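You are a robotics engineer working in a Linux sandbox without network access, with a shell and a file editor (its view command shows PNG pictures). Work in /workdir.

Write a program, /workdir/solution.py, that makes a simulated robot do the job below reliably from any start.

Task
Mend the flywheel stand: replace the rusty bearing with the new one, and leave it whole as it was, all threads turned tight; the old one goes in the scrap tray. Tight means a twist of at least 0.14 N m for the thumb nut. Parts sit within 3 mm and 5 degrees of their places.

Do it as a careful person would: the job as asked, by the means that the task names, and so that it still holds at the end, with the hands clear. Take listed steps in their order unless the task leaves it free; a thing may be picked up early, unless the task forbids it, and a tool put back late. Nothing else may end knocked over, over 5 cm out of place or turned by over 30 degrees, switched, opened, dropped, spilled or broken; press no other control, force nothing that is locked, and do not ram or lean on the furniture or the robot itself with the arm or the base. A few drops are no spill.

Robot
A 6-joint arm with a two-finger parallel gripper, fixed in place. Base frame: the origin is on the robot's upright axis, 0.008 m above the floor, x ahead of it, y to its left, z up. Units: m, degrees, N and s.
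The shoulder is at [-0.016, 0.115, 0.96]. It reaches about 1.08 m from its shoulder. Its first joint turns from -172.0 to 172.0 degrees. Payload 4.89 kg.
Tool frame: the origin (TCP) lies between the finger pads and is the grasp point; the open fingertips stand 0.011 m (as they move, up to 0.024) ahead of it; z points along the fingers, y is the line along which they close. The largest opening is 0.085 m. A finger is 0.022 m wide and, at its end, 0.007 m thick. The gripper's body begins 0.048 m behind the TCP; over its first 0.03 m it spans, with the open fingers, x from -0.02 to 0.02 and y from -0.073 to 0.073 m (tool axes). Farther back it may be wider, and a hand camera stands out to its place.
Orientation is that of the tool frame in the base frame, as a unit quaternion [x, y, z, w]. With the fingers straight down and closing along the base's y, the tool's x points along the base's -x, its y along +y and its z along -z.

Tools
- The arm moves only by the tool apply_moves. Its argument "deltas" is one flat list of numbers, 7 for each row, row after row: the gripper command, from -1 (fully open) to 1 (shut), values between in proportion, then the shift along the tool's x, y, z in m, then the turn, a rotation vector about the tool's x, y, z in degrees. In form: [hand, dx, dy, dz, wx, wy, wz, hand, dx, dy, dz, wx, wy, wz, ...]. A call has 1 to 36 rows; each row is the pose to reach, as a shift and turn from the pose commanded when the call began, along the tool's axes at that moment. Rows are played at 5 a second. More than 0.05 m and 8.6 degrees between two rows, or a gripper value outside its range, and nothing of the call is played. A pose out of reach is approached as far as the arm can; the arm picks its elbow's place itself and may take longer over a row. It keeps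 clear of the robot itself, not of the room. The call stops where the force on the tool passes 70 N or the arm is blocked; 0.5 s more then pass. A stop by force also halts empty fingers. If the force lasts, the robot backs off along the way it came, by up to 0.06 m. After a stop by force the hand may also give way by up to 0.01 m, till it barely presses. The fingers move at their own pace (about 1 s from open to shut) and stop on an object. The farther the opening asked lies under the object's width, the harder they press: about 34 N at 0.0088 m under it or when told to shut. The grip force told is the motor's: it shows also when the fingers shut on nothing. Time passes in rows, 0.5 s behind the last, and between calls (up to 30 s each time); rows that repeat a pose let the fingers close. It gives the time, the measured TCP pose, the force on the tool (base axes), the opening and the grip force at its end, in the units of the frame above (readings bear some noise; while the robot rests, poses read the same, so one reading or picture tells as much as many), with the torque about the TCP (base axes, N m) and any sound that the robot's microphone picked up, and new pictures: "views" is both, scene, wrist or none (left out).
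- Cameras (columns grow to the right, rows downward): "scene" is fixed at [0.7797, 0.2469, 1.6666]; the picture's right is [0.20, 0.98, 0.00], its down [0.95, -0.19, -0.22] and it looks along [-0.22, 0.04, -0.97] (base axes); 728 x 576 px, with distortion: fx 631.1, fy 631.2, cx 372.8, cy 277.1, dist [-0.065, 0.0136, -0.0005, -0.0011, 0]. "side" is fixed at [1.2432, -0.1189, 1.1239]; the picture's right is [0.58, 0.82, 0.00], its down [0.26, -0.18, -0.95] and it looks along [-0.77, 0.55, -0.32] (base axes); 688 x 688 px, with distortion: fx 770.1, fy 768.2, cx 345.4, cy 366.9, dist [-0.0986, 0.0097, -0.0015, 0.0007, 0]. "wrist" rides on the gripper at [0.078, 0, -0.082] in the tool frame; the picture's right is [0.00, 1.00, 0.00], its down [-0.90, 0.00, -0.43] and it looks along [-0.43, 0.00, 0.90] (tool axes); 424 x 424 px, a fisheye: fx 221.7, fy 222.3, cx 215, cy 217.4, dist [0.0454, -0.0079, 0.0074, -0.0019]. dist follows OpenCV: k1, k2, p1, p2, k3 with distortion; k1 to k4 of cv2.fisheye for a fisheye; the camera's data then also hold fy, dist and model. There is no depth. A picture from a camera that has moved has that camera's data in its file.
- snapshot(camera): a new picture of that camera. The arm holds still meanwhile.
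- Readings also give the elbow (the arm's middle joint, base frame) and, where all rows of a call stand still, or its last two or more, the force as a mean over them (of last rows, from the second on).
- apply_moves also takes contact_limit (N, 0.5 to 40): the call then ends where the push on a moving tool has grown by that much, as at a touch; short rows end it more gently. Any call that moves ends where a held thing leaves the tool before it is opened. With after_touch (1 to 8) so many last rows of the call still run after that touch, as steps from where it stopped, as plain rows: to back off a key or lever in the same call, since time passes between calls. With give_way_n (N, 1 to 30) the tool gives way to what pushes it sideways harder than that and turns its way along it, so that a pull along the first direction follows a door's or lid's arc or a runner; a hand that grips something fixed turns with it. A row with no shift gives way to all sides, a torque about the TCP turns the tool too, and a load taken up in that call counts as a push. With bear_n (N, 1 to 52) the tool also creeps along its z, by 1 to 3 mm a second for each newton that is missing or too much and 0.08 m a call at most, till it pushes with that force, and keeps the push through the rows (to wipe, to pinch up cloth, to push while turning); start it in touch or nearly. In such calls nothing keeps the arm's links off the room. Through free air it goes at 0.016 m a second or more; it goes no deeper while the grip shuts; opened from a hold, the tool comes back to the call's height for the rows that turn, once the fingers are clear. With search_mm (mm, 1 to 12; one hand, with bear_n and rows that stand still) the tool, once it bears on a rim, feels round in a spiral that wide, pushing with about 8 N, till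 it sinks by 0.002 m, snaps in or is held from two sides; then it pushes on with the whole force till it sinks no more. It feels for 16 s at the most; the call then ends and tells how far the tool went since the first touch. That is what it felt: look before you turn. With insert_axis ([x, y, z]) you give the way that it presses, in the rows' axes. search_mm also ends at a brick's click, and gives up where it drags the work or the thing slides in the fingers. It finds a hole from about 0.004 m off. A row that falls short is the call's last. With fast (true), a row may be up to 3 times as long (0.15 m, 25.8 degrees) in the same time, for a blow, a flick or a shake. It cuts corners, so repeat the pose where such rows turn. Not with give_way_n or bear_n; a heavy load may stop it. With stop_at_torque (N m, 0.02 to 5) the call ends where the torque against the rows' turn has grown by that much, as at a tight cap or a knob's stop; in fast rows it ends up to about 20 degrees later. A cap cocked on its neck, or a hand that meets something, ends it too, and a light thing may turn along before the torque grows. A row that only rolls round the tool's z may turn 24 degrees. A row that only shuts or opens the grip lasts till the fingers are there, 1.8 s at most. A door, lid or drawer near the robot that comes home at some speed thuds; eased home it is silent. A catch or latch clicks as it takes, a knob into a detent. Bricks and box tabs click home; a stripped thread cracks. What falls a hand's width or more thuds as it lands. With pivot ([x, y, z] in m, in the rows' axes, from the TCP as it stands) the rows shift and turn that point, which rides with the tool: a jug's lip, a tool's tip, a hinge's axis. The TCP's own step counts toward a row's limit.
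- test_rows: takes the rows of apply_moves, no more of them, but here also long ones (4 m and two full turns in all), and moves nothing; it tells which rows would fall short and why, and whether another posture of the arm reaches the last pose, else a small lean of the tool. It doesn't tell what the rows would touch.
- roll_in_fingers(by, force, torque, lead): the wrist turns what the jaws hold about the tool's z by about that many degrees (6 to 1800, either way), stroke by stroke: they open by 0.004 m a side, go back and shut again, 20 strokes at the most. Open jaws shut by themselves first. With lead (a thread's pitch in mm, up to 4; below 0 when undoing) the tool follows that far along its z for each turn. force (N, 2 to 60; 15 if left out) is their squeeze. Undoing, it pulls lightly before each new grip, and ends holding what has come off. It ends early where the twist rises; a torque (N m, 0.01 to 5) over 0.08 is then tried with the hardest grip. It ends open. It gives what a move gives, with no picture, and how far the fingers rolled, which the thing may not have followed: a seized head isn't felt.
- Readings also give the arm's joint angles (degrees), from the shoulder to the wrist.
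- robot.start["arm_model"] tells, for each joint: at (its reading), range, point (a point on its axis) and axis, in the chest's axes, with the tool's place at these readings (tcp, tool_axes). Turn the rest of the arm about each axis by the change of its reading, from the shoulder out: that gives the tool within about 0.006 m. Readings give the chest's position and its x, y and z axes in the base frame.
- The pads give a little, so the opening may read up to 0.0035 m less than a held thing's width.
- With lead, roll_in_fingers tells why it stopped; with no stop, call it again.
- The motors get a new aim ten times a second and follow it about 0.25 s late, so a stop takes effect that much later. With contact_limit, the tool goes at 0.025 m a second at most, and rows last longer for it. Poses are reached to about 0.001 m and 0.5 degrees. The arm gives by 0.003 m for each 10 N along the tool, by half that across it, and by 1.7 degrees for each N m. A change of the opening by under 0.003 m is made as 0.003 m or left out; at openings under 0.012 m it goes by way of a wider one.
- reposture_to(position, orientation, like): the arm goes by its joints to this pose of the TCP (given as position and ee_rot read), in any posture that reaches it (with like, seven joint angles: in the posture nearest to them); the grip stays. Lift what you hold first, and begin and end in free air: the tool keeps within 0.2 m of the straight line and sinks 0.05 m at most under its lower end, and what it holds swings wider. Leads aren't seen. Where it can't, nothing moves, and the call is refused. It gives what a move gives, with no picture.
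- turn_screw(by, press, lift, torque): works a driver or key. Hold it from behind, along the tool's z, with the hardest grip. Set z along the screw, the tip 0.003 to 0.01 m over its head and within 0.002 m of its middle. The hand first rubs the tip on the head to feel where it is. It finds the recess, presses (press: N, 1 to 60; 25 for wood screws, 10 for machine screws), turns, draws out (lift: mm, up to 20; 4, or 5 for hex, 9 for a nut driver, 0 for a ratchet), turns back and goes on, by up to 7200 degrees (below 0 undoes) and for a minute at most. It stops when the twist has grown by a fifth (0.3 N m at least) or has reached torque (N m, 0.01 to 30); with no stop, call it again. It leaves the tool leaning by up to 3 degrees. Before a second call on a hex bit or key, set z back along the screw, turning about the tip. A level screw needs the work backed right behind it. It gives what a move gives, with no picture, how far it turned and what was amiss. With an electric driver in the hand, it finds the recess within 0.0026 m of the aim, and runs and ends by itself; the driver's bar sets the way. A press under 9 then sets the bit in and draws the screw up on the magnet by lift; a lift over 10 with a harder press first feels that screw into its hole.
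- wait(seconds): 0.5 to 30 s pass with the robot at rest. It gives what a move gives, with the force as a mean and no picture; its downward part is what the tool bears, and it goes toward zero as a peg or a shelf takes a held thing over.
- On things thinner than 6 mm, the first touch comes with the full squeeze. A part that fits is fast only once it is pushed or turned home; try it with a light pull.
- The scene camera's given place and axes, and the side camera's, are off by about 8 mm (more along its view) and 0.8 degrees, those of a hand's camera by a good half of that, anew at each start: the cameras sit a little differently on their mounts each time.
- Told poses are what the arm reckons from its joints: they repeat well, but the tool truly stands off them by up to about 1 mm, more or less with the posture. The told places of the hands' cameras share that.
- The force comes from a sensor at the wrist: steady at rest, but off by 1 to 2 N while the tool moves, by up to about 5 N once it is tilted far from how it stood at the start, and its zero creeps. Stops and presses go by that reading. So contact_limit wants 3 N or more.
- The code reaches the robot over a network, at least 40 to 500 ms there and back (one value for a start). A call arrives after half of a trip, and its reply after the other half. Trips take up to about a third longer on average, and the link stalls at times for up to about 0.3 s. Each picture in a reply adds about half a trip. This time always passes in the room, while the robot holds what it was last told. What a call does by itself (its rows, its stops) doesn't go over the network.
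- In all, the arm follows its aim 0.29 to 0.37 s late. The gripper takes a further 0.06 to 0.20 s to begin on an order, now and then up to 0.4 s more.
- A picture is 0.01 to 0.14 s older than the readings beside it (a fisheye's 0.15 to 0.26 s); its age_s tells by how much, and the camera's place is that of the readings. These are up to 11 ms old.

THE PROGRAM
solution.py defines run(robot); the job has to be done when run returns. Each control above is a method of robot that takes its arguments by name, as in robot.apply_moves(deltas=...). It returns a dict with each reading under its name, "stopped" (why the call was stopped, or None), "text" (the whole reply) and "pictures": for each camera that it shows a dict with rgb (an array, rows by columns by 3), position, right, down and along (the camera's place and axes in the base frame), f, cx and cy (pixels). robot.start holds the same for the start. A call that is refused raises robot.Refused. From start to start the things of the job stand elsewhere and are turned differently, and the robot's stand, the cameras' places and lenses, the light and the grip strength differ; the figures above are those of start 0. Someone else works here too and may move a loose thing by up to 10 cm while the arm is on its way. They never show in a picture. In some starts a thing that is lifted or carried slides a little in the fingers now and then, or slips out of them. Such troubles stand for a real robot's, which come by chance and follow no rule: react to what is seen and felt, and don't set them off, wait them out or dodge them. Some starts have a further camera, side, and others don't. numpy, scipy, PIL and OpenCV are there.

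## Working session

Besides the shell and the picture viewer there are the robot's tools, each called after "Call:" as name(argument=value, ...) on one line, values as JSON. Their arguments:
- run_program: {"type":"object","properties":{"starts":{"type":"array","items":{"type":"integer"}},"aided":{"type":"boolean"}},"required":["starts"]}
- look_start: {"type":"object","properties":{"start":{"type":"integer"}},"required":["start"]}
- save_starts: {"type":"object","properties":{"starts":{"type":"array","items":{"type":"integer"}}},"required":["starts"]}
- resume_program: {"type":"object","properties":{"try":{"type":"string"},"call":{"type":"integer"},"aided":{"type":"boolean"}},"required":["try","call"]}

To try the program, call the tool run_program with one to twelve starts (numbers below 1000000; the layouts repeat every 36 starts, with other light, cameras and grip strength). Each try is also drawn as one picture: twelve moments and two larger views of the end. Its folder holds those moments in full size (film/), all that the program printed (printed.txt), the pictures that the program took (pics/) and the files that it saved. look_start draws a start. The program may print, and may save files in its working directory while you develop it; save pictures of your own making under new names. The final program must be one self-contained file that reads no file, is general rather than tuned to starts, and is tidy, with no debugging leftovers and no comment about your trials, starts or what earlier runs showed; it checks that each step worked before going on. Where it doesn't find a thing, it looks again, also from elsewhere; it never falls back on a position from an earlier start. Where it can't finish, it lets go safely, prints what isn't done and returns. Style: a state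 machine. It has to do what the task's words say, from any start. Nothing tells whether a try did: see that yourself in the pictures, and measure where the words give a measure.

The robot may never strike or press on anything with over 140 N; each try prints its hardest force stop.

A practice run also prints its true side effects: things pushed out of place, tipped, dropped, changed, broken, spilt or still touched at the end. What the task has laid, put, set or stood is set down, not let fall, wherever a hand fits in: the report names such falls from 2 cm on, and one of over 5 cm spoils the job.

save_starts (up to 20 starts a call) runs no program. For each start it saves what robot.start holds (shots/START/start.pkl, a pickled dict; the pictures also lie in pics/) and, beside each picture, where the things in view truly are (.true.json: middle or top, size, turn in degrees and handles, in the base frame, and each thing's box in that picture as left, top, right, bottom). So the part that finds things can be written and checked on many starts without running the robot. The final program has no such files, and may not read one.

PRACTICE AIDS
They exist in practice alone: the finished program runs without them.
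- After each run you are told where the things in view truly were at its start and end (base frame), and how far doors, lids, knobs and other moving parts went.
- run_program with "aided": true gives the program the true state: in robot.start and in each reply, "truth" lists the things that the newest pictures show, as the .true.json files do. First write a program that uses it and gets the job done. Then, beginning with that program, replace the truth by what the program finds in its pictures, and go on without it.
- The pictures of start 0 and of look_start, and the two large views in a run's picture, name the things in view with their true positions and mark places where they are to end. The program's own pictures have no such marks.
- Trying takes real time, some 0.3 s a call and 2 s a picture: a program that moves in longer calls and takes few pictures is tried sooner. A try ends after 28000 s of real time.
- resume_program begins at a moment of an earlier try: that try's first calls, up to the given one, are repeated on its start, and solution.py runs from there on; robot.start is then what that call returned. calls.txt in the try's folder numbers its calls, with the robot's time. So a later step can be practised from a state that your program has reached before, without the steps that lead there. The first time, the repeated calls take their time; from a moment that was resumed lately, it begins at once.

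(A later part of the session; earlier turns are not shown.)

```bash
cd /workdir && cat src/2_vision.py
```

```text
# ---------------------------------------------------------------------------------------------
# Seeing
# ---------------------------------------------------------------------------------------------

LIGHT, RED, BLUE = range(3)
CHANNELS = np.array([[0.33, 0.33, 0.33], [0.8, -0.8, 0], [-0.55, 0, 0.55]], np.float32)
FACE_CELL = 0.0005
MOUNT_PLAY = np.array([0.006, 0.006, 0.008, 0.6, 0.6, 0.6])


class View:
    """A picture with its camera. `mount` is the camera's shift and turn from its told place."""

    def __init__(self, picture, mount=np.zeros(6)):
        self.picture = picture
        self.rgb = np.asarray(picture["rgb"], np.float32)
        self.open = np.zeros(self.rgb.shape[:2], np.uint8)
        self.open[3:-3, 3:-3] = 1
        self.fisheye = picture.get("model") == "fisheye"
        if self.fisheye:
            rows, columns = np.indices(self.open.shape)
            off_centre = np.hypot(columns - picture["cx"], rows - picture["cy"])
            self.open[off_centre > 1.03 * picture["f"]] = 0
        self.remount(mount)

    def remount(self, mount):
        axes = np.array([self.picture[key] for key in ("right", "down", "along")], float)
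        self.origin = np.asarray(self.picture["position"], float) + mount[:3] @ axes
        self.axes = Rotation.from_rotvec(mount[3:], degrees=True).as_matrix() @ axes

    def project(self, points):
        x, y, z = np.moveaxis((np.asarray(points) - self.origin) @ self.axes.T, -1, 0)
        lens = self.picture
        k = lens.get("dist", np.zeros(5))
        if self.fisheye:
            r = np.hypot(x, y) + 1e-12
            t = np.arctan2(r, z)
            gain = t * np.polyval([k[3], k[2], k[1], k[0], 1], t * t) / r
            u, v = x * gain, y * gain
        else:
            a, b = np.clip(np.array([x, y]) / np.maximum(z, 1e-6), -1.2, 1.2)
            r = a * a + b * b
            gain = np.polyval([k[4], k[1], k[0], 1], r)
            u = a * gain + 2 * k[2] * a * b + k[3] * (r + 2 * a * a)
            v = b * gain + 2 * k[3] * a * b + k[2] * (r + 2 * b * b)
        return np.stack([lens["f"] * u + lens["cx"], lens.get("fy", lens["f"]) * v + lens["cy"]], -1)

    def aim(self, z):
        """Where the middle of the picture meets the height z."""
        return self.origin + self.axes[2] * (z - self.origin[2]) / min(self.axes[2, 2], -0.3)

    def sample(self, pixels):
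        return cv2.remap(self.rgb, pixels.astype(np.float32), None, cv2.INTER_LINEAR,
                         borderMode=cv2.BORDER_REPLICATE)

    def shows(self, pixels):
        return cv2.remap(self.open, pixels.astype(np.float32), None, cv2.INTER_NEAREST) > 0

    def hide(self, points):
        """Disregard what lies behind the convex body through these points."""
        cv2.fillConvexPoly(self.open, cv2.convexHull(np.rint(self.project(points)).astype(np.int32)), 0)

    def hide_solids(self, solids, pose):
        for solid in solids:
            rim = outline(solid)[0] * 1.06
            self.hide(place(pose, np.vstack([at_height(rim, solid.low - 0.005), at_height(rim, solid.high)])))

    def tints(self, points):
        """Logarithmic LIGHT, RED and BLUE at a sheet of points, and which of them are in sight."""
        pixels = self.project(points)
        return np.log(self.sample(pixels) + 12) @ CHANNELS.T, self.shows(pixels)

    def ring_tints(self, pose, radius, height, count=72):
        ring = at_height(heading(np.arange(count) * 360 / count) * radius, height)
        tints, seen = self.tints(place(pose, ring)[None])
        return tints[0], seen[0]


def slopes(image, blur):
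    image = cv2.GaussianBlur(image, (0, 0), blur)
    return cv2.Sobel(image, -1, 1, 0) / 8, cv2.Sobel(image, -1, 0, 1) / 8


def peaks(score, least, count):
    """Indices of the highest local maxima of a score map."""
    tops = np.argwhere((score >= cv2.dilate(score, np.ones((15, 15), np.uint8))) & (score > least))
    return [tuple(top) for top in tops[np.argsort(-score[tuple(tops.T)])][:count]]


def box_guesses(view, solid, channel, near, half, scale):
    """Poses at which a box, standing at the height of `near`, stands out in a colour channel."""
    cell = 0.002
    grid = grid_round(near, half, cell)
    tints, seen = view.tints(at_height(grid, near[2] + solid.high * scale))
    dx, dy = slopes(np.ascontiguousarray(tints[..., channel]), 1.5)
    strength = np.sqrt(dx * dx + dy * dy + 0.02 ** 2)
    points, normals = (values[::2] for values in outline(solid))
    pad = int(np.hypot(*solid.half) * scale / cell) + 2
    yaws = np.arange(0, 180, 6)
    scores = np.zeros((len(yaws), *seen.shape), np.float32)
    for score, yaw in zip(scores, yaws):
        spin = turn_of([yaw, 0, 0]).as_matrix()[:2, :2].astype(np.float32)
        for side, (nx, ny) in zip(np.split(points @ spin.T, 4), normals[::8] @ spin.T):
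            falling = np.clip(-(dx * float(nx) + dy * float(ny)) / strength, 0, 1) ** 3
            falling = np.pad(np.where(seen, falling, 0.25), pad)
            for column, row in np.rint(side * scale / cell).astype(int) + pad:
                score += falling[row:row + len(seen), column:column + len(seen)] / len(points)
    guesses = []
    for top in peaks(scores.max(0), 0.45, 3):
        # With some sides hidden, the box may as well lie crosswise, and a little aside.
        best = yaws[scores[:, top[0], top[1]].argmax()]
        for yaw in (best, (best + 90) % 180):
            score = scores[yaw // 6] * (apart(grid, grid[top]) < 0.022)
            guesses.append(pose_of([*grid.reshape(-1, 2)[score.argmax()], near[2]], yaw, scale=scale))
    return guesses


def round_guesses(view, solids, near, half, scale):
    """Poses at which the rims of a round part, standing at the height of `near`, meet edges."""
    cell = 0.001
    grid = grid_round(near, half, cell)
    score = 0
    for solid in solids:
        tints, seen = view.tints(at_height(grid, near[2] + solid.high * scale))
        dx, dy = slopes(tints, 0.8)
        weight = seen / ((dx * dx + dy * dy).sum(-1) + 0.02 ** 2)
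        radius = solid.half * scale / cell
        x, y = np.moveaxis(grid_round((0, 0), int(radius) + 3, 1), -1, 0)
        ring = np.clip(1.5 - abs(np.hypot(x, y) - radius), 0, 1)
        ring = ring * np.exp(2j * np.arctan2(y, x)) / ring.sum() / len(solids)
        score = (score + cv2.filter2D((dx * dx - dy * dy).sum(-1) * weight, -1, ring.real)
                 + cv2.filter2D(2 * (dx * dy).sum(-1) * weight, -1, ring.imag))
    return [pose_of([*grid[top], near[2]], scale=scale) for top in peaks(score, 0.35, 5)]


Edges = namedtuple("Edges", "points pixels normals weights share")
Fit = namedtuple("Fit", "pose quality mount")


def silhouette(view, solids, pose):
    """The points of a model that make edges in a view, and the directions of those edges."""
    eye = turn_of(pose[3:6]).inv().apply(view.origin - pose[:3]) / pose[6]
    found = []
    for solid in solids:
        points, normals = outline(solid)
        z = np.where(((eye[:2] - points) * normals).sum(1) > 0, solid.low, solid.high)
        free = np.ones(len(z), bool)
        for other in solids:
            if other.high > max(solid.high, other.low) and np.isscalar(other.half):
                for level in np.linspace(other.low, other.high, 5):
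                    way = (level - z) / (eye[2] - z)
                    passing = points + way[:, None] * (eye[:2] - points)
                    free &= np.linalg.norm(passing, axis=1) > other.half + 0.0015
        found.append(np.c_[points, z, -normals[:, 1], normals[:, 0], 0 * z][free])
    return np.hsplit(np.vstack(found), 2)


def find_edges(view, solids, pose, reach):
    """For each silhouette point in sight, the clearest edge within `reach` pixels across it."""
    points, tangents = silhouette(view, solids, pose)
    pixels = view.project(place(pose, points))
    along = view.project(place(pose, points + 1e-4 * tangents)) - pixels
    along /= np.linalg.norm(along, axis=1, keepdims=True)
    normals = along[:, ::-1] * [1, -1]
    steps = np.arange(-reach - 1.5, reach + 1.6, 0.25)
    line = pixels[:, None] + steps[:, None] * normals[:, None]
    profile = sum(view.sample(line + k * along[:, None]) for k in (-1, 0, 1)) / 3 @ CHANNELS.T
    slope = cv2.GaussianBlur(np.linalg.norm(profile[:, 8:] - profile[:, :-8], axis=-1), (7, 1), 1.5)
    before, here, after, steps = slope[:, :-2], slope[:, 1:-1], slope[:, 2:], steps[5:-5]
    crest = here * (here >= before) * (here >= after)
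    best = np.arange(len(points)), (crest * np.exp(-0.5 * (steps / reach) ** 2)).argmax(1)
    between = (before - after)[best] / ((before - 2 * here + after)[best] - 1e-9)
    offsets = steps[best[1]] + 0.125 * np.clip(between, -1, 1)
    seen = view.shows(pixels[None])[0]
    weights = seen * np.clip(crest[best] / (3 + 0.12 * profile[..., LIGHT].mean(1)), 0, 1)
    return Edges(points, pixels + offsets[:, None] * normals, normals, weights, seen.mean())


def fit(views, solids, guess, play, reaches=(5, 3, 2), mount=None, edges=None):
    """Lay a model on the edges of the views.

    `play` is the guess's leeway, `reaches` says how far to look for edges in each round. With
    `mount`, the camera's mount is fitted as well; `edges` replaces the first search.
    The quality is the share of the visible outline that lies on an edge, in the worst view.
    """
    play = np.r_[play, MOUNT_PLAY * (mount is not None)]
    start = np.r_[guess, np.zeros(6) if mount is None else mount]
    spread = np.diag(play)[:, play > 0]
    spread[:3] = turn_of([guess[3], 0, 0]).as_matrix() @ spread[:3]

    def misses(change):
        state = start + spread @ change
        if mount is not None:
            for view in views:
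                view.remount(state[8:])
        return [((view.project(place(state, e.points)) - e.pixels) * e.normals).sum(1)
                for view, e in zip(views, edges)]

    def costs(change, soft):
        miss = np.concatenate(misses(change))
        softened = np.sign(miss) * soft * np.sqrt(np.log1p((miss / soft) ** 2))
        return np.r_[np.concatenate([e.weights for e in edges]) * softened, change]

    change = np.zeros(spread.shape[1])
    for count, reach in enumerate(reaches):
        if count or edges is None:
            edges = [find_edges(view, solids, start + spread @ change, reach) for view in views]
        change = least_squares(costs, change, args=(reach / 4,), max_nfev=30).x
    quality = min(np.mean((abs(miss) < 0.9) * e.weights) / max(e.share, 0.25)
                  for miss, e in zip(misses(change), edges))
    state = start + spread @ change
    return Fit(state[:8], quality, state[8:])


def box_contrast(view, solid, pose, channel):
    """How much more of a colour there is just inside a box's outline than outside it."""
    points, normals = outline(solid)
    sheet = [place(pose, at_height(points + normals * step, solid.high)) for step in (-0.005, 0.016)]
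    tints, seen = view.tints(np.array(sheet))
    rise = (tints[0] - tints[1])[seen.all(0), channel]
    return np.median(rise) if len(rise) > 10 else 0.0


def spot_box(view, solids, channel, guesses, play):
    """The best of the guessed poses of a coloured box (the first solid), refined; or None."""
    fits = [fit([view], solids, guess, play, (9, 5, 3, 2)) for guess in guesses]
    fits = [f for f in fits if f.quality > 0.55 and box_contrast(view, solids[0], f.pose, channel) > 0.12]
    return max(fits, key=lambda f: f.quality).pose if fits else None


def looks_like(part, view, pose):
    """Whether the colours at a pose are those of the part."""
    def tint(radius, height=part.height):
        return np.median(view.ring_tints(pose, radius, height)[0], axis=0)

    if part is WHEEL:
        return tint(0.014)[BLUE] < -0.3
    seal, race = tint(0.011), (tint(0.0145) + tint(0.0074)) / 2
    if part is NEW:
        return seal[RED] - race[RED] > 0.08
    if part is OLD:
        return seal[RED] - race[RED] < 0.04 and race[RED] > 0.17
    return seal[RED] < 0.2 and seal[LIGHT] < tint(0.026, 0)[LIGHT]


def spot_part(view, part, guesses):
    """The best of the guessed poses of a round part, refined; or None."""
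    fits = [fit([view], part.solids, guess, leeway(0.004, 0.004, 0.004, 0, 3, 3), (3, 2, 1.5))
            for guess in guesses]
    fits = [f for f in fits if f.quality > 0.5 and looks_like(part, view, f.pose)]
    return max(fits, key=lambda f: f.quality).pose if fits else None


def top_face(view, part, pose, half):
    """A square picture of the edges on a part's top, as if seen from straight above."""
    sheet = at_height(grid_round((0, 0), half, FACE_CELL), part.height)
    dx, dy = slopes(view.tints(place(pose, sheet.reshape(-1, 3)).reshape(sheet.shape))[0], 1.0)
    strength = (dx * dx + dy * dy).sum(-1)
    return strength / (strength + 0.05 ** 2)


def face_shift(before, now):
    """How far a top face has moved along its x; `now` is the larger picture."""
    match = cv2.matchTemplate(now, before, cv2.TM_CCOEFF_NORMED).max(0)
    return (match.argmax() - len(match) // 2) * FACE_CELL


def mark_angle(views, wheel):
    """Direction of the dark index mark on the flywheel's disc, or None if it does not show."""
    rise = 0
    for view in views:
        rings = np.array([view.ring_tints(wheel, radius, 0.008, 360)[0][:, BLUE]
                          for radius in (0.029, 0.032, 0.035, 0.037)])
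        ridge = rings - np.maximum(np.roll(rings, 8, 1), np.roll(rings, -8, 1))
        rise = np.maximum(rise, ridge.min(0))
    around = rise.argmax() + np.arange(-5, 6)
    return wheel[3] + np.average(around, weights=rise[around % 360]) if rise.max() > 0.12 else None


class DeskMap:
    """Where the desk is bare: seen, free of edges, and on this side of its front edge."""

    CELL = 0.002

    def __init__(self, views, stand, things):
        self.grid = grid_round(stand, 0.42, self.CELL)
        self.taken = np.zeros(self.grid.shape[:2], bool)
        count, total = 0, 0
        for view in views:
            tints, seen = view.tints(at_height(self.grid, stand[2]))
            seen = cv2.erode(seen.astype(np.uint8), np.ones((9, 9), np.uint8)) > 0
            slope = np.stack(slopes(tints, 1.5), -1) * seen[..., None, None]
            self.taken |= np.linalg.norm(slope, axis=(-1, -2)) > 0.028
            count, total = count + seen, total + slope
        self.taken |= count == 0
        self.inland = self.front_edge(total / np.maximum(count, 1)[..., None, None], things)

    def front_edge(self, slope, things):
        """Each cell's distance behind the longest straight edge between the things and the robot."""
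        marked = np.linalg.norm(slope, axis=(-1, -2)) > 0.011
        cells, slope = self.grid[marked], slope[marked]
        places = np.array([pose[:2] for _, pose in things])
        lines = []
        for normal in heading(angle_of(-places.mean(0)) + np.arange(-80, 80, 0.5)):
            across = np.linalg.norm(slope @ normal, axis=-1)
            along = np.linalg.norm(slope @ (normal[::-1] * [1, -1]), axis=-1)
            first = (places @ normal).max() + 0.01
            ahead = (cells @ normal > first) & (across > 2.5 * along)
            votes = np.bincount(((cells[ahead] @ normal - first) / self.CELL).astype(int),
                                np.clip(across[ahead] - 0.011, 0, 0.02), minlength=3)
            votes = np.convolve(votes, np.ones(3), "same")
            lines.append((votes.max(), first + votes.argmax() * self.CELL, normal))
        _, offset, normal = max(lines, key=lambda line: line[0])
        return offset - self.grid @ normal

    def clearance(self, things, spared=None):
        """Each cell's distance from whatever was seen there or from `things` (solid, pose)."""
        taken = self.taken.copy()
        if spared is not None:
            taken &= apart(self.grid, spared[0]) > spared[1]
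        for solid, pose in things:
            own = (self.grid - pose[:2]) @ turn_of([pose[3], 0, 0]).as_matrix()[:2, :2] / pose[6]
            taken |= (np.linalg.norm(own, axis=-1) < solid.half if np.isscalar(solid.half)
                      else (abs(own) / [1 + pose[7], 1 - pose[7]] < solid.half).all(-1))
        return cv2.distanceTransform((~taken).astype(np.uint8), cv2.DIST_L2, 5) * self.CELL

    def cell(self, point):
        index = np.rint((point[:2] - self.grid[0, 0]) / self.CELL).astype(int)
        return tuple(np.clip(index, 0, len(self.grid) - 1)[::-1])
```

```bash
cd /workdir && cat src/3_arm.py
```

```text
# ---------------------------------------------------------------------------------------------
# Moving. The hand's frame is the tool's, turned over: z points back up the fingers, and the
# angles (0, 0, 0) mean fingers straight down, closing along the base's y.
# ---------------------------------------------------------------------------------------------

TURN_OVER = Rotation.from_euler("y", 180, degrees=True)
SHOULDER = np.array([0.06, 0.0, 0.96])  # on the axis of the first joint
ARM_LENGTH, WRIST_AHEAD, WRIST_ASIDE, TOOL_LENGTH = 0.8165, 0.0997, 0.134, 0.2422
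WIDE_OPEN = 0.085
CAMERA_OUT = 0.078


def tip_reach(opening):
    """How far the fingertips stand ahead of the TCP."""
    return np.interp(opening, [0, 0.018, 0.03, 0.042, 0.05, 0.06, 0.07, 0.085],
                     [0.0238, 0.0242, 0.0235, 0.0223, 0.0211, 0.0188, 0.0162, 0.011])


def reach(z, lean=0.0):
    """How far from the shoulder's axis the TCP gets at height z, the fingers leaning outward."""
    cos, sin = heading(lean)
    rise = z + TOOL_LENGTH * cos - WRIST_AHEAD * sin - SHOULDER[2]
    ahead = np.sqrt(ARM_LENGTH ** 2 - rise ** 2) + WRIST_AHEAD * cos + TOOL_LENGTH * sin
    return np.hypot(ahead, WRIST_ASIDE) - 0.003


def within_reach(point, angles):
    """The point, or the nearest one that the TCP gets to with the hand at these angles."""
    outward = heading(angle_of(point - SHOULDER))
    lean = np.degrees(np.arcsin(turn_of(angles).apply(-UP)[:2] @ outward))
    share = min(1.0, reach(point[2], lean) / apart(point, SHOULDER))
    return np.r_[SHOULDER[:2] + (point[:2] - SHOULDER[:2]) * share, point[2]]


def arm_yaw(point):
    """The hand's yaw over a point with the last joint at zero; the camera then faces the robot."""
    aside = np.degrees(np.arcsin(min(1.0, WRIST_ASIDE / apart(point, SHOULDER))))
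    return angle_of(point[:2] - SHOULDER[:2]) - aside


class Arm:
    """Moves in base coordinates, and keeps the latest readings."""

    def __init__(self, robot):
        self.robot = robot
        self.opening = WIDE_OPEN
        self.held_width = None
        self.mount = np.zeros(6)
        self.read(robot.start)

    def read(self, reply):
        self.position = np.array(reply["position"], float)
        self.turn = Rotation.from_quat(reply["ee_rot"]) * TURN_OVER
        self.angles = self.turn.as_euler("ZYX", degrees=True)
        wound = reply["joint angles"][0] - reply["joint angles"][-1]
        self.angles[0] = wound + wrapped(self.angles[0] - wound)
        self.force = np.array(reply.get("mean force", reply["force"]), float)
        self.twist = reply["torque"][2]
        self.width = reply["gripper_width"]
        lost = "left the tool" in (reply.get("stopped") or "")
        if self.held_width is not None and (lost or self.width < self.held_width - 0.005):
            self.held_width = None
            raise Dropped("a part slipped out of the fingers")
        return reply

    def play(self, poses, **options):
        """Play one row for each (position, angles)."""
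        back = (self.turn * TURN_OVER).inv()
        grip = np.clip(1 - 2 * self.opening / WIDE_OPEN, -1, 1)
        rows = [[grip, *back.apply(position - self.position),
                 *(back * turn_of(angles) * TURN_OVER).as_rotvec(degrees=True)]
                for position, angles in poses]
        deltas = [round(float(value), 6) for value in np.ravel(rows)]
        return self.read(self.robot.apply_moves(deltas=deltas, **options))

    def glide(self, position, angles=None, step=0.035, spin=7.5, **options):
        """Go straight to a pose. Returns why the move was stopped, if it was."""
        angles = self.angles if angles is None else np.asarray(angles, float)
        for _ in range(8):
            # The arm is aimed in whole millimetres and half degrees.
            shift, swing = np.round(position - self.position, 3), angles - self.angles
            swing[abs(swing) < 0.35] = 0
            count = int(max(np.linalg.norm(shift) / step, np.abs(swing).sum() / spin)) + 1
            now = min(count, 20 if np.abs(swing).sum() > 150 else 36)
            poses = [(self.position + shift * k / count, self.angles + swing * k / count)
                     for k in range(1, count + 1)]
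            poses[:-1] = [(within_reach(*pose), pose[1]) for pose in poses[:-1]]
            stopped = self.play(poses[:now], **options)["stopped"]
            if stopped or now == count:
                return stopped
        return "the arm does not get there"

    def move(self, position, angles=None, **options):
        """Go through free air."""
        stopped = self.glide(position, angles, **options)
        if stopped:
            raise Setback(f"a move was stopped ({stopped})")

    def descend(self, position, angles):
        """Come down to a pose in stages, each of which takes out the last one's friction error."""
        for height in (0.011, 0.004, 0):
            self.move(position + UP * height, angles, step=0.005, contact_limit=8)

    def touch(self, position, angles=None, force=4.0, step=0.002):
        """Creep towards a pose; tells whether something was met."""
        return self.glide(position, angles, step, contact_limit=force) is not None

    def rise(self, z, step=0.012):
        if self.position[2] < z - 0.002:
            self.move(within_reach(np.r_[self.position[:2], z], self.angles), step=step)

    def pause(self, rows=2, **options):
        return self.play([(self.position, self.angles)] * rows, **options)

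    def open(self, opening):
        self.held_width = None
        rows = 3 + int(abs(opening - self.width) / 0.015)
        self.opening = opening
        self.pause(rows)

    def grasp(self, width):
        """Shut with the full force on something that should be this wide."""
        self.opening = max(width - 0.012, 0)
        self.pause(6)
        if abs(self.width - width) > 0.003:
            felt = self.width
            self.open(width + 0.012)
            raise Setback(f"the fingers met {felt * 1000:.0f} mm instead of {width * 1000:.0f} mm")
        self.held_width = self.width

    def wring(self, width, angle, spin, torque):
        """Grip, turn about the upright, and let go. Tells whether `torque` was met on the way."""
        self.grasp(width)
        stopped = self.glide(self.position, self.angles + [angle, 0, 0], spin=spin, stop_at_torque=torque)
        self.open(width + 0.011)
        return "torque" in (stopped or "")

    def feel_round(self):
        """Bear down on a rim, and spiral until the held part sinks."""
        down = (self.turn * TURN_OVER).inv().apply(-UP)
        self.pause(bear_n=6, search_mm=4, insert_axis=down.round(3).tolist())

    def roll(self, turns, force, torque):
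        """Run a nut along its thread (below zero: off). Returns why that stopped, if it did."""
        self.held_width = None
        reply = self.read(self.robot.roll_in_fingers(
            by=360 * turns, lead=float(np.sign(turns)) * THREAD_PITCH_MM, force=force, torque=torque))
        self.opening = self.width
        return reply["stopped"]

    def look(self):
        """A picture from the resting hand, with the gripper masked out."""
        view = View(self.pause(views="wrist")["pictures"]["wrist"], self.mount)
        tip, inner = -tip_reach(self.width), self.width / 2
        blocks = [((-0.022, 0.022), (y, y + 0.025), (0.045, 0.07)) for y in np.arange(-3, 3) * 0.025]
        for side in (-1, 1):
            blocks.append(((-0.012, 0.012), (side * inner, side * (inner + 0.009)), (tip, tip + 0.04)))
            blocks.append(((-0.02, 0.02), (side * inner, side * (inner + 0.035)), (tip + 0.036, 0.05)))
        for block in blocks:
            corners = np.stack(np.meshgrid(*(np.linspace(*span, 4) for span in block)), -1)
            view.hide(self.position + self.turn.apply(corners.reshape(-1, 3)))
        return view
```

```bash
cd /workdir && sed -n 1,420p src/4_job.py
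```

```text
# ---------------------------------------------------------------------------------------------
# The workbench: what is where, and how a part is found, picked up and put down
# ---------------------------------------------------------------------------------------------

ORDINARY_DESK = 0.76  # only a first guess for reading pictures; the real height is felt
TRAVEL_HEIGHT = 0.135
SURVEY_HEIGHT = 0.2
CAMERA_OUTWARD = -170.0  # the twist at which a hand that leans outward has its camera on top

# How a part sits in the hand: its foot in the hand's frame, the hand's pitch at which it stands
# upright, and a picture of its top from the moment when it was gripped.
Hold = namedtuple("Hold", "part offset pitch face")


class Bench:
    """Keeps track of the things on the desk, and handles them."""

    def __init__(self, robot):
        self.robot = robot
        self.arm = Arm(robot)
        self.stand = None
        self.tray = None
        self.map = None
        self.stack = [OLD, WHEEL, NUT]
        self.loose = {}
        self.hold = None

    # What is where

    @property
    def scale(self):
        return self.stand[6]

    def level(self, height=0.0):
        """The z of a nominal height over the desk."""
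        return self.stand[2] + height * self.scale

    def on_axis(self, height):
        return pose_of([*self.stand[:2], self.level(height)], scale=self.scale)

    def stand_model(self):
        outer = [part for part in self.stack if part in (WHEEL, NUT)]
        return [PLATE, *(solid for part in outer for solid in raised(part.solids[:-1], part.seat))]

    def things(self, but=None):
        things = [(PLATE, self.stand)] + [(TRAY, self.tray)] * (self.tray is not None)
        return things + [(part.solids[0], pose) for part, pose in self.loose.items() if part is not but]

    def held_pose(self):
        yaw, pitch, roll = self.arm.angles
        foot = self.arm.position + self.arm.turn.apply(self.hold.offset)
        return pose_of(foot, yaw, pitch - self.hold.pitch, roll, self.scale)

    def note(self, part, pose):
        """Keep in mind where a part is that the hand does not hold: on the spindle, or loose."""
        if apart(pose, self.stand) < 0.005 and pose[2] < self.level(SPINDLE_TOP):
            self.loose.pop(part, None)
            self.stack.append(part)
        else:
            self.loose[part] = pose

    def in_tray(self, pose):
        own = turn_of(self.tray[3:6]).inv().apply(pose[:3] - self.tray[:3]) / self.tray[6]
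        sides = np.array(TRAY.half) * [1 + self.tray[7], 1 - self.tray[7]]
        return (abs(own[:2]) < sides - 0.013).all() and tilt_of(pose) < 15

    # Looking

    def travel(self, point, twist=0.0, pitch=0.0, height=TRAVEL_HEIGHT):
        """Bring the hand over a point, or as near as it gets; `twist` is its yaw against the arm."""
        self.arm.rise(self.level() + TRAVEL_HEIGHT)
        angles = [arm_yaw(point) + twist, pitch, 0]
        self.arm.move(within_reach(np.r_[point[:2], self.level() + height], angles), angles)

    def open_wide(self):
        self.arm.rise(self.level() + TRAVEL_HEIGHT)
        if self.arm.opening < WIDE_OPEN:
            self.arm.open(WIDE_OPEN)

    def look(self):
        view = self.arm.look()
        if self.hold:
            view.hide_solids(self.hold.part.solids, self.held_pose())
        return view

    def look_round(self, near, swings, twist=0.0):
        """Pictures from high up, with the arm swung aside from a point by each of these angles."""
        for swing in swings:
            way = heading(angle_of(near[:2] - SHOULDER[:2]) + swing)
            self.travel(SHOULDER[:2] + way * apart(near, SHOULDER), twist, height=SURVEY_HEIGHT)
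            yield self.look()

    def fixed_views(self):
        for camera in self.robot.start["pictures"]:
            if camera != "wrist":
                yield View(self.robot.snapshot(camera=camera)["pictures"][camera])

    def search(self, name, spot, near):
        """Look from here, then from elsewhere, until spot(view, near, half) gives a pose."""
        pose = spot(self.look(), near, 0.15)
        if pose is not None:
            return pose
        for views in (self.look_round(near, (0, 13, -13)), self.fixed_views(),
                      self.look_round(self.stand, (-28, -14, 0, 14, 28), 165), self.fixed_views()):
            for view in views:
                pose = spot(view, view.aim(self.level()), 0.3 if view.fisheye else 0.55)
                if pose is not None:
                    return pose
        raise Setback(f"the {name} is nowhere to be seen")

    def spot_stand(self, view, near, half):
        model = self.stand_model()
        guesses = box_guesses(view, PLATE, BLUE, [*near[:2], self.level()], half, self.scale)
        pose = spot_box(view, model, BLUE, [self.stand, *guesses], leeway(0.01, 0.01, yaw=10))
        if pose is None:
            return None
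        # The parts have some play on the spindle, so the plate alone has the last word.
        view.hide_solids(model[1:], pose)
        pose = fit([view], [PLATE], pose, leeway(0.003, 0.003, yaw=3), (2, 1.5)).pose
        pose[3] = self.stand[3] + wrapped(pose[3] - self.stand[3], 180)
        return pose

    def locate_stand(self, twist=0.0, pitch=0.0):
        """End over the stand, with its place freshly measured."""
        for _ in range(4):
            self.travel(self.stand, twist, pitch)
            before, self.stand = self.stand, self.search("stand", self.spot_stand, self.stand)
            if apart(self.stand, self.arm.position) < 0.02 and apart(self.stand, before) < 0.01:
                return
        raise Setback("the hand cannot get over the stand")

    def spot_tray(self, view, near, half):
        guesses = box_guesses(view, TRAY, RED, [*near[:2], self.level()], half, self.scale)
        return spot_box(view, [TRAY], RED, guesses, leeway(0.01, 0.01, yaw=10, scale=0.04, stretch=0.08))

    def locate_tray(self):
        for _ in range(4):
            before = self.stand if self.tray is None else self.tray
            self.travel(before[:2] + 0.035 * heading(arm_yaw(before)))
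            self.tray = self.search("scrap tray", self.spot_tray, before)
            if apart(self.tray, before) < 0.02:
                return
        raise Setback("the scrap tray does not stay in one place")

    def spot(self, part, view, near, half):
        """A part on the desk within `half` of `near`, or anywhere on the stand."""
        guesses = round_guesses(view, part.solids, [*near[:2], self.level()], half, self.scale)
        for height in {PLATE_TOP, DISC_TOP, part.seat, part.rest}:
            guesses += round_guesses(view, part.solids, self.on_axis(height), 0.08, self.scale)[:2]
        return spot_part(view, part, guesses)

    def confirm(self, name, solids, pose):
        """A last look from close by, for loose things may get moved."""
        found = fit([self.look()], solids, pose, leeway(0.002, 0.002, 0.002, 3, 3, 3), (4, 2, 1.5))
        if found.quality < 0.5 or apart(found.pose, pose) > 0.004:
            raise Setback(f"the {name} is no longer where it was")

    def find(self, part, near):
        return self.search(part.name, lambda *where: self.spot(part, *where), near)

    def locate(self, part):
        """Measure a loose part's pose from two sides, and end over it."""
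        self.open_wide()
        for _ in range(4):
            pose = self.loose[part]
            twist, pitch = self.best_grip(part, pose)
            views = []
            for aside in (0.05, 0.0):
                self.travel(pose[:2] + aside * heading(arm_yaw(pose) + 90), twist, pitch)
                views.append(self.look())
            guess = self.spot(part, views[1], pose, 0.04)
            if guess is not None and apart(guess, pose) < 0.012:
                found = fit(views, part.solids, guess, leeway(0.004, 0.004, 0.006, 0, 10, 10), (4, 2, 1.5))
                if abs(found.pose[2] - self.level()) < 0.003 and tilt_of(found.pose) < 6:
                    flat = pose_of([*found.pose[:2], self.level()], scale=self.scale)
                    found = fit(views, part.solids, flat, leeway(0.004, 0.004, scale=0.02), (2, 1.5))
                if found.quality > 0.5:
                    self.note(part, found.pose)
                    return
            self.loose[part] = self.find(part, pose)
        raise Setback(f"the {part.name} cannot be made out")

    # Feeling

    def feel(self, opening, highest, lowest):
        """The nominal height at which the fingertips, astride the spindle, meet something."""
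        arm = self.arm
        angles = [arm.angles[0], 0, 0]
        arm.open(opening)
        arm.descend(self.on_axis(highest)[:3] + UP * tip_reach(opening), angles)
        if not arm.touch(self.on_axis(lowest)[:3] + UP * tip_reach(opening), angles):
            raise Setback("the fingertips felt nothing on the stand")
        z = arm.position[2] - tip_reach(arm.width)
        arm.move(arm.position + UP * 0.012)
        return (z - self.level()) / self.scale

    def feel_foot(self, part):
        """The nominal height of a part on the spindle."""
        highest = max(part.rest + part.height + 0.007, SPINDLE_TOP + 0.003)
        top = self.feel(SHAFT_WIDTH * self.scale + 0.005, highest, part.seat + part.height - 0.007)
        return top - part.height

    # Handling

    def best_grip(self, part, pose):
        """The twist and pitch at which the hand gets at a part with the most room for the fingers."""
        if tilt_of(pose) > 8:
            twist = wrapped(angle_of(axis_of(pose)) - arm_yaw(pose))
            return np.clip(twist, CAMERA_OUTWARD, -CAMERA_OUTWARD), tilt_of(pose)
        for lean in range(0, 58, 3):
            if apart(pose, SHOULDER) < reach(pose[2] + 0.08, lean) - 0.015 * (lean > 0):
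                break
        if lean:
            return CAMERA_OUTWARD, lean
        if pose[2] < self.level(PLATE_TOP / 2):
            room = self.map.clearance(self.things(but=part), (pose, part.solids[0].half + 0.016))
        else:
            room = apart(self.map.grid, self.stand) - apart(pose, self.stand)

        def merit(twist):
            ahead, across = heading(arm_yaw(pose) + twist + np.array([0, 90]))
            fingers = [pose[:2] + across * side * (part.width / 2 + 0.012) + ahead * corner
                       for side in (-1, 1) for corner in (-0.008, 0.008)]
            camera = apart(pose[:2] - ahead * CAMERA_OUT, self.stand)
            return (min(0.015, *(room[self.map.cell(finger)] for finger in fingers))
                    + 0.2 * min(camera, 0.05) - 2e-5 * abs(twist))

        return max(range(-150, 151, 10), key=merit), 0

    def free_place(self, part, reserved=()):
        """A bare patch of desk within reach, near the stand, with room round the part."""
        room = np.minimum(self.map.clearance([*self.things(but=part), *reserved]), self.map.inland)
        room -= part.solids[0].half * self.scale
        room[apart(self.map.grid, SHOULDER) > reach(self.level() + TRAVEL_HEIGHT) - 0.003] = -1
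        merit = np.minimum(room, 0.045) - 0.07 * apart(self.map.grid, self.stand)
        best = np.unravel_index(merit.argmax(), merit.shape)
        if room[best] < 0.002:
            raise Setback(f"there is no room for the {part.name}")
        return pose_of([*self.map.grid[best], self.level()], scale=self.scale)

    def straddle(self, part, pose, twist=0.0, pitch=0.0):
        """Lower the opened fingers round a part."""
        arm = self.arm
        angles = [arm_yaw(pose) + twist, pitch, 0]
        width = part.width * self.scale
        # A hand that leans against the part's axis grips with the lower corners of its pads.
        skew = pitch - tilt_of(pose) if tilt_of(pose) > 8 else pitch
        corner = 0.006 * np.clip(skew / 15, -1, 1)
        tips = part.tips + (0.011 - abs(corner)) * abs(np.sin(np.radians(skew)))
        target = place(pose, UP * tips) - turn_of(angles).apply([corner, 0, -tip_reach(width)])
        arm.open(width + 0.013)
        arm.descend(target + UP * ((part.height - part.tips) * self.scale + 0.005), angles)
        if part in self.loose:
            self.confirm(part.name, part.solids, pose)
        if arm.touch(target, angles, force=5, step=0.003) and arm.position[2] > target[2] + 0.003:
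            raise Setback(f"the fingers met something beside the {part.name}")

    def grasp(self, part, pose):
        arm = self.arm
        arm.grasp(part.width * self.scale)
        offset, axis = arm.turn.inv().apply([pose[:3] - arm.position, axis_of(pose)])
        self.hold = Hold(part, offset * [1, 0, 1], -angle_of(axis[::-2]), None)
        self.loose.pop(part, None)
        if part in self.stack:
            self.stack.remove(part)

    def remember_hold(self):
        face = top_face(self.arm.look(), self.hold.part, self.held_pose(), 0.0105)
        self.hold = self.hold._replace(face=face)

    def check_hold(self):
        part = self.hold.part
        face = top_face(self.arm.look(), part, self.held_pose(), 0.0205)
        if abs(face_shift(self.hold.face, face)) > 0.0012:
            raise Setback(f"the {part.name} has slid in the fingers")

    def hand_for(self, foot, twist):
        """The hand's position and angles at which the held part stands upright with its foot here."""
        angles = [arm_yaw(foot) + twist, self.hold.pitch, 0]
        return foot[:3] - turn_of(angles).apply(self.hold.offset), angles

    def forget_hold(self):
        self.note(self.hold.part, pose_of(self.held_pose()[:3], scale=self.scale))
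        self.hold = None

    def release(self):
        self.forget_hold()
        self.arm.open(self.arm.width + 0.005)
        self.arm.rise(self.level() + TRAVEL_HEIGHT)

    def carry(self, foot, twist):
        """Bring the held part to just over the tallest loose thing that could lie at `foot`."""
        position, angles = self.hand_for(foot, twist)
        self.travel(position, twist, self.hold.pitch)
        self.arm.move(position + UP * (WHEEL.height + 0.006), angles, step=0.02)

    def set_down(self, foot, twist):
        """Lower the held part to `foot`, feeling for the ground, and let go if it is there."""
        arm, part = self.arm, self.hold.part
        position, angles = self.hand_for(foot, twist)
        lowest = min(position[2] - 0.008, foot[2] + tip_reach(arm.width))
        landed = arm.touch(np.r_[position[:2], lowest], angles, step=0.003)
        early = arm.position[2] - position[2]
        if landed and early < 0.008:
            self.release()
            return
        # Either something lies there, or the part hangs lower than it did: allow for both.
        self.map.taken |= apart(self.map.grid, foot) < part.solids[0].half
        if landed and early < part.height - part.tips:
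            self.hold = self.hold._replace(offset=self.hold.offset - arm.turn.inv().apply(UP * early))
        raise Setback(f"the {part.name} did not come down where it should")


# ---------------------------------------------------------------------------------------------
# The job
# ---------------------------------------------------------------------------------------------

TIGHT = 0.14  # N m
State = namedtuple("State", "action part then otherwise")


class Job(Bench):
    """The state machine. An action that returns has checked its result; else it raises Setback."""

    PATIENCE = 6  # setbacks in any one state

    def __init__(self, robot):
        super().__init__(robot)
        self.mark = None
        self.setbacks = Counter()

    # Getting to know the place

    def sight_stand(self, view, near, half, hints=()):
        """The whole stand in one picture, its height and size being still unknown."""
        for rise in (0, 0.015, -0.015):
            guesses = [*hints, *box_guesses(view, PLATE, BLUE, near + UP * rise, half, 0.97)]
            pose = spot_box(view, self.stand_model(), BLUE, guesses, leeway(0.01, 0.01, 0.015, 10, scale=0.04))
            if pose is not None:
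                return pose
        return None

    def sweep(self):
        """Pictures from the hand along an arc, at the height where it is."""
        height = self.arm.position[2]
        for azimuth in angle_of(self.arm.position - SHOULDER) + np.array([0, -25, -50, -75, 25, 50]):
            point = np.r_[SHOULDER[:2] + 0.72 * heading(azimuth), height]
            self.arm.move(point, [arm_yaw(point), 0, 0])
            yield self.arm.look()

    def find_stand(self):
        self.arm.rise(self.robot.start["position"][2])
        for views in (self.fixed_views(), self.sweep(), self.fixed_views()):
            for view in views:
                pose = self.sight_stand(view, view.aim(ORDINARY_DESK), 0.55)
                if pose is not None:
                    self.stand = pose
                    return
        raise Setback("the stand is nowhere to be seen")

    def measure_stand(self):
        """Fit the stand and the wrist camera's mount to six pictures, and feel the heights."""
        arm, views, edges = self.arm, [], []

        def add(view):
            pose = self.sight_stand(view, self.stand[:3], 0.18, [self.stand])
            if pose is not None:
                pose[3] = self.stand[3] + wrapped(pose[3] - self.stand[3], 180)
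                self.stand = pose
                views.append(view)
                edges.append(find_edges(view, self.stand_model(), pose, 2))

        self.open_wide()
        for view in self.look_round(self.stand, (8, -8, 0)):
            add(view)
        for twist in (120, -120, 0) if views else ():
            self.travel(self.stand, twist)
            add(self.look())
        if len(views) < 4:
            raise Setback("the stand is not where it was seen")
        found = fit(views, self.stand_model(), self.stand, leeway(0.02, 0.02, 0.03, 10, scale=0.05),
                    (20, 2, 2), arm.mount, edges)
        if found.quality < 0.6:
            raise Setback("the pictures of the stand disagree")
        self.stand = found.pose
        error = (self.feel(0.056 * self.scale, DISC_TOP + 0.03, DISC_TOP - 0.03) - DISC_TOP) * self.scale
        self.stand[2] += error
        self.travel(self.stand)
        model = [*self.stand_model()[:-1], *raised(NUT.solids[:1], self.feel_foot(NUT))]
        mount = found.mount + np.r_[views[0].axes @ UP * error, 0, 0, 0]
        self.stand, quality, arm.mount = fit(views, model, self.stand, leeway(0.02, 0.02, 0, 10, scale=0.05),
                                             (3, 2), mount)
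        if quality < 0.6:
            raise Setback("what was felt of the stand disagrees with its pictures")
        mark = mark_angle(views[-3:], self.on_axis(WHEEL.seat))
        self.mark = None if mark is None else mark - self.stand[3]

    def survey_desk(self):
        """Note where the tray and the loose parts are, and where the desk is bare."""
        self.open_wide()
        views = list(self.look_round(self.stand, (13, -13, 0)))

        def first(spot):
            poses = (spot(view, view.aim(self.level()), 0.3) for view in views[::-1])
            return next((pose for pose in poses if pose is not None), None)

        for part in {NEW, *self.loose}:
            pose = first(lambda *where: self.spot(part, *where))
            self.loose[part] = self.find(part, self.stand) if pose is None else pose
        self.tray = first(self.spot_tray)
        if self.tray is None:
            self.locate_tray()
        self.map = DeskMap(views, self.stand, self.things())

    # Taking apart

    def take(self, part):
        """Get a part into the hand, off the spindle or from wherever it lies."""
        if part in self.loose:
            self.locate(part)
```

```bash
cd /workdir && sed -n 421,900p src/4_job.py
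```

```text
        if part in self.loose:
            pose = self.loose[part]
            self.straddle(part, pose, *self.best_grip(part, pose))
            self.grasp(part, pose)
        elif part in self.stack:
            self.pull_off(part)

    def pull_off(self, part):
        arm = self.arm
        self.locate_stand()
        pose = self.on_axis(self.feel_foot(part))
        self.straddle(part, pose)
        if part is NUT:
            pose[2] += self.unscrew()
        self.grasp(part, pose)
        if arm.touch(arm.position + UP * (self.level(SPINDLE_TOP) + 0.012 - pose[2]), force=30, step=0.004):
            self.release()
            raise Setback(f"the {part.name} sticks on the spindle")

    def unscrew(self):
        """Turn the nut until it stays in the fingers. Returns how far it has risen."""
        arm = self.arm
        start = arm.position[2]
        for _ in range(7):
            arm.roll(-5, force=30, torque=0.5)
            if abs(arm.width - NUT.width * self.scale) < 0.003:
                return arm.position[2] - start
            if arm.position[2] - start > SPINDLE_TOP - NUT.seat + 0.004:
                break
        raise Setback("the thumb nut does not come off")

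    def park(self, part):
        reserved = [(WHEEL.solids[0], self.free_place(WHEEL))] if {OLD, WHEEL} <= set(self.stack) else []
        spot = self.free_place(part, reserved)
        twist = CAMERA_OUTWARD if self.hold.pitch > 2 else self.best_grip(part, spot)[0]
        self.carry(spot, twist)
        self.set_down(spot, twist)

    def scrap(self, part):
        """Lay the part in the middle of the tray, the jaws closing along its longer side."""
        floor = np.r_[self.tray[:2], self.level(TRAY_FLOOR)]
        twist = wrapped(self.tray[3] + 90 * (self.tray[7] > 0) - arm_yaw(floor), 180)
        self.carry(floor, twist)
        self.confirm("scrap tray", [TRAY], self.tray)
        self.set_down(floor, twist)

    def check_scrap(self, part):
        self.locate_tray()
        self.loose[part] = self.find(part, self.tray)
        if not self.in_tray(self.loose[part]):
            raise Setback(f"the {part.name} is not in the scrap tray")

    # Putting together

    def fetch(self, part):
        """Take a part with a fresh grip."""
        if self.hold:
            self.park(part)
        self.take(part)
        self.remember_hold()

    def put_on(self, part):
        """Lower the held part over the spindle until it rests, feeling for the way if need be."""
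        arm = self.arm
        twist = CAMERA_OUTWARD if self.hold.pitch > 2 else 0
        self.locate_stand(twist, self.hold.pitch)
        self.check_hold()
        arm.descend(*self.hand_for(self.on_axis(SPINDLE_TOP + 0.003), twist))
        home, angles = self.hand_for(self.on_axis(part.rest), twist)
        for attempt in range(4):
            if attempt:
                arm.feel_round()
                home[:2] = arm.position[:2]
            arm.touch(home - UP * 0.006, angles, force=4 if part is NUT else 12)
            if arm.position[2] < home[2] + 0.002:
                self.release()
                return
        raise Setback(f"the {part.name} does not go on the spindle")

    def press(self, part):
        """Push the bearing down the shaft with the fingertips until it meets its shoulder."""
        arm = self.arm
        for twist in (0, 90):
            self.locate_stand(twist)
            self.feel_foot(part)
            home = self.level(part.seat + part.height) + tip_reach(arm.opening)
            unloaded = arm.force[2]
            for _ in range(30):
                z = arm.position[2]
                arm.play([(arm.position - UP * 0.004, arm.angles)] * 2)
                gap, push = arm.position[2] - home, arm.force[2] - unloaded
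                if push > 56 or (gap < 0.001 and z - arm.position[2] < 0.0005):
                    break
            arm.move(arm.position + UP * 0.04, step=0.005)
            if gap < 0.001:
                return
        raise Setback(f"the {part.name} stands {gap * 1000:.0f} mm proud")

    def check_seat(self, part):
        self.locate_stand()
        gap = (self.feel_foot(part) - part.seat) * self.scale
        if gap > 0.0015:
            raise Setback(f"the {part.name} stands {gap * 1000:.0f} mm proud")

    def align(self, part):
        """Turn the flywheel until its index mark points the way it did."""
        arm = self.arm
        for twist in (0, 0, 90, 90, -90, -90) if self.mark is not None else ():
            self.locate_stand(twist)
            mark = mark_angle([self.look()], self.on_axis(part.seat))
            if mark is None:
                continue
            error = wrapped(self.stand[3] + self.mark - mark)
            if abs(error) < 2:
                return
            self.travel(self.stand, -error / 2)
            self.straddle(part, self.on_axis(part.seat), -error / 2)
            arm.wring(part.width * self.scale, error, spin=5, torque=0.3)

    def tighten(self, part):
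        arm = self.arm
        self.locate_stand()
        self.straddle(part, self.on_axis(self.feel_foot(part)))
        if not any(arm.roll(5, force=20, torque=1.4 * TIGHT) for _ in range(6)):
            raise Setback(f"the {part.name} does not run down")
        if not arm.wring(part.width * self.scale, -30, spin=1, torque=1.75 * TIGHT):
            raise Setback(f"the {part.name} does not get tight")

    def withdraw(self):
        self.open_wide()
        self.travel(self.stand, height=SURVEY_HEIGHT)

    STATES = {
        "find the stand": State(find_stand, None, "measure the stand", "find the stand"),
        "measure the stand": State(measure_stand, None, "survey the desk", "find the stand"),
        "survey the desk": State(survey_desk, None, "take off the nut", "survey the desk"),
        "take off the nut": State(take, NUT, "park the nut", "take off the nut"),
        "park the nut": State(park, NUT, "survey again", "take off the nut"),
        "survey again": State(survey_desk, None, "take off the flywheel", "survey again"),
        "take off the flywheel": State(take, WHEEL, "park the flywheel", "take off the flywheel"),
        "park the flywheel": State(park, WHEEL, "measure the tray", "take off the flywheel"),
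        "measure the tray": State(Bench.locate_tray, None, "pull the old bearing", "measure the tray"),
        "pull the old bearing": State(take, OLD, "scrap the old bearing", "pull the old bearing"),
        "scrap the old bearing": State(scrap, OLD, "check the scrap", "measure the tray"),
        "check the scrap": State(check_scrap, OLD, "fetch the new bearing", "pull the old bearing"),
        "fetch the new bearing": State(fetch, NEW, "put on the bearing", "fetch the new bearing"),
        "put on the bearing": State(put_on, NEW, "press the bearing home", "fetch the new bearing"),
        "press the bearing home": State(press, NEW, "fetch the flywheel", "fetch the new bearing"),
        "fetch the flywheel": State(fetch, WHEEL, "put on the flywheel", "fetch the flywheel"),
        "put on the flywheel": State(put_on, WHEEL, "check the flywheel", "fetch the flywheel"),
        "check the flywheel": State(check_seat, WHEEL, "align the flywheel", "fetch the flywheel"),
        "align the flywheel": State(align, WHEEL, "fetch the nut", "align the flywheel"),
        "fetch the nut": State(fetch, NUT, "put on the nut", "fetch the nut"),
        "put on the nut": State(put_on, NUT, "tighten the nut", "fetch the nut"),
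        "tighten the nut": State(tighten, NUT, "check the nut", "tighten the nut"),
        "check the nut": State(check_seat, NUT, "check the scrap again", "fetch the nut"),
        "check the scrap again": State(check_scrap, OLD, "withdraw", "gather the scrap"),
        "measure the tray again": State(Bench.locate_tray, None, "gather the scrap", "measure the tray again"),
        "gather the scrap": State(take, OLD, "put the scrap back", "gather the scrap"),
        "put the scrap back": State(scrap, OLD, "check the scrap again", "measure the tray again"),
        "withdraw": State(withdraw, None, None, "withdraw"),
    }

    def attempt(self, name, action, part=None):
        """Run an action; tells whether it worked."""
        try:
            action(self, *filter(None, [part]))
            return True
        except (Setback, self.robot.Refused) as setback:
            print(f"{name}: {setback}")
            self.setbacks[name] += 1
            if isinstance(setback, Dropped) and self.hold:
                self.forget_hold()
            return False

    def step(self, name):
        state = self.STATES[name]
        return state.then if self.attempt(name, state.action, state.part) else state.otherwise

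    def give_up(self, name):
        for _ in range(3):
            if self.hold:
                self.attempt("put down", Job.park, self.hold.part)
        if self.stand is not None and not self.hold:
            self.attempt("withdraw", Job.withdraw)
        print("Not done:")
        while name != "withdraw":
            print(f"- {name}")
            name = self.STATES[name].then

    def run(self):
        name = next(iter(self.STATES))
        while name and max(self.setbacks.values(), default=0) < self.PATIENCE:
            name = self.step(name)
        if name:
            self.give_up(name)
        else:
            print("Done: the new bearing is in, the nut is tight, the old bearing lies in the tray.")


def run(robot):
    Job(robot).run()
```

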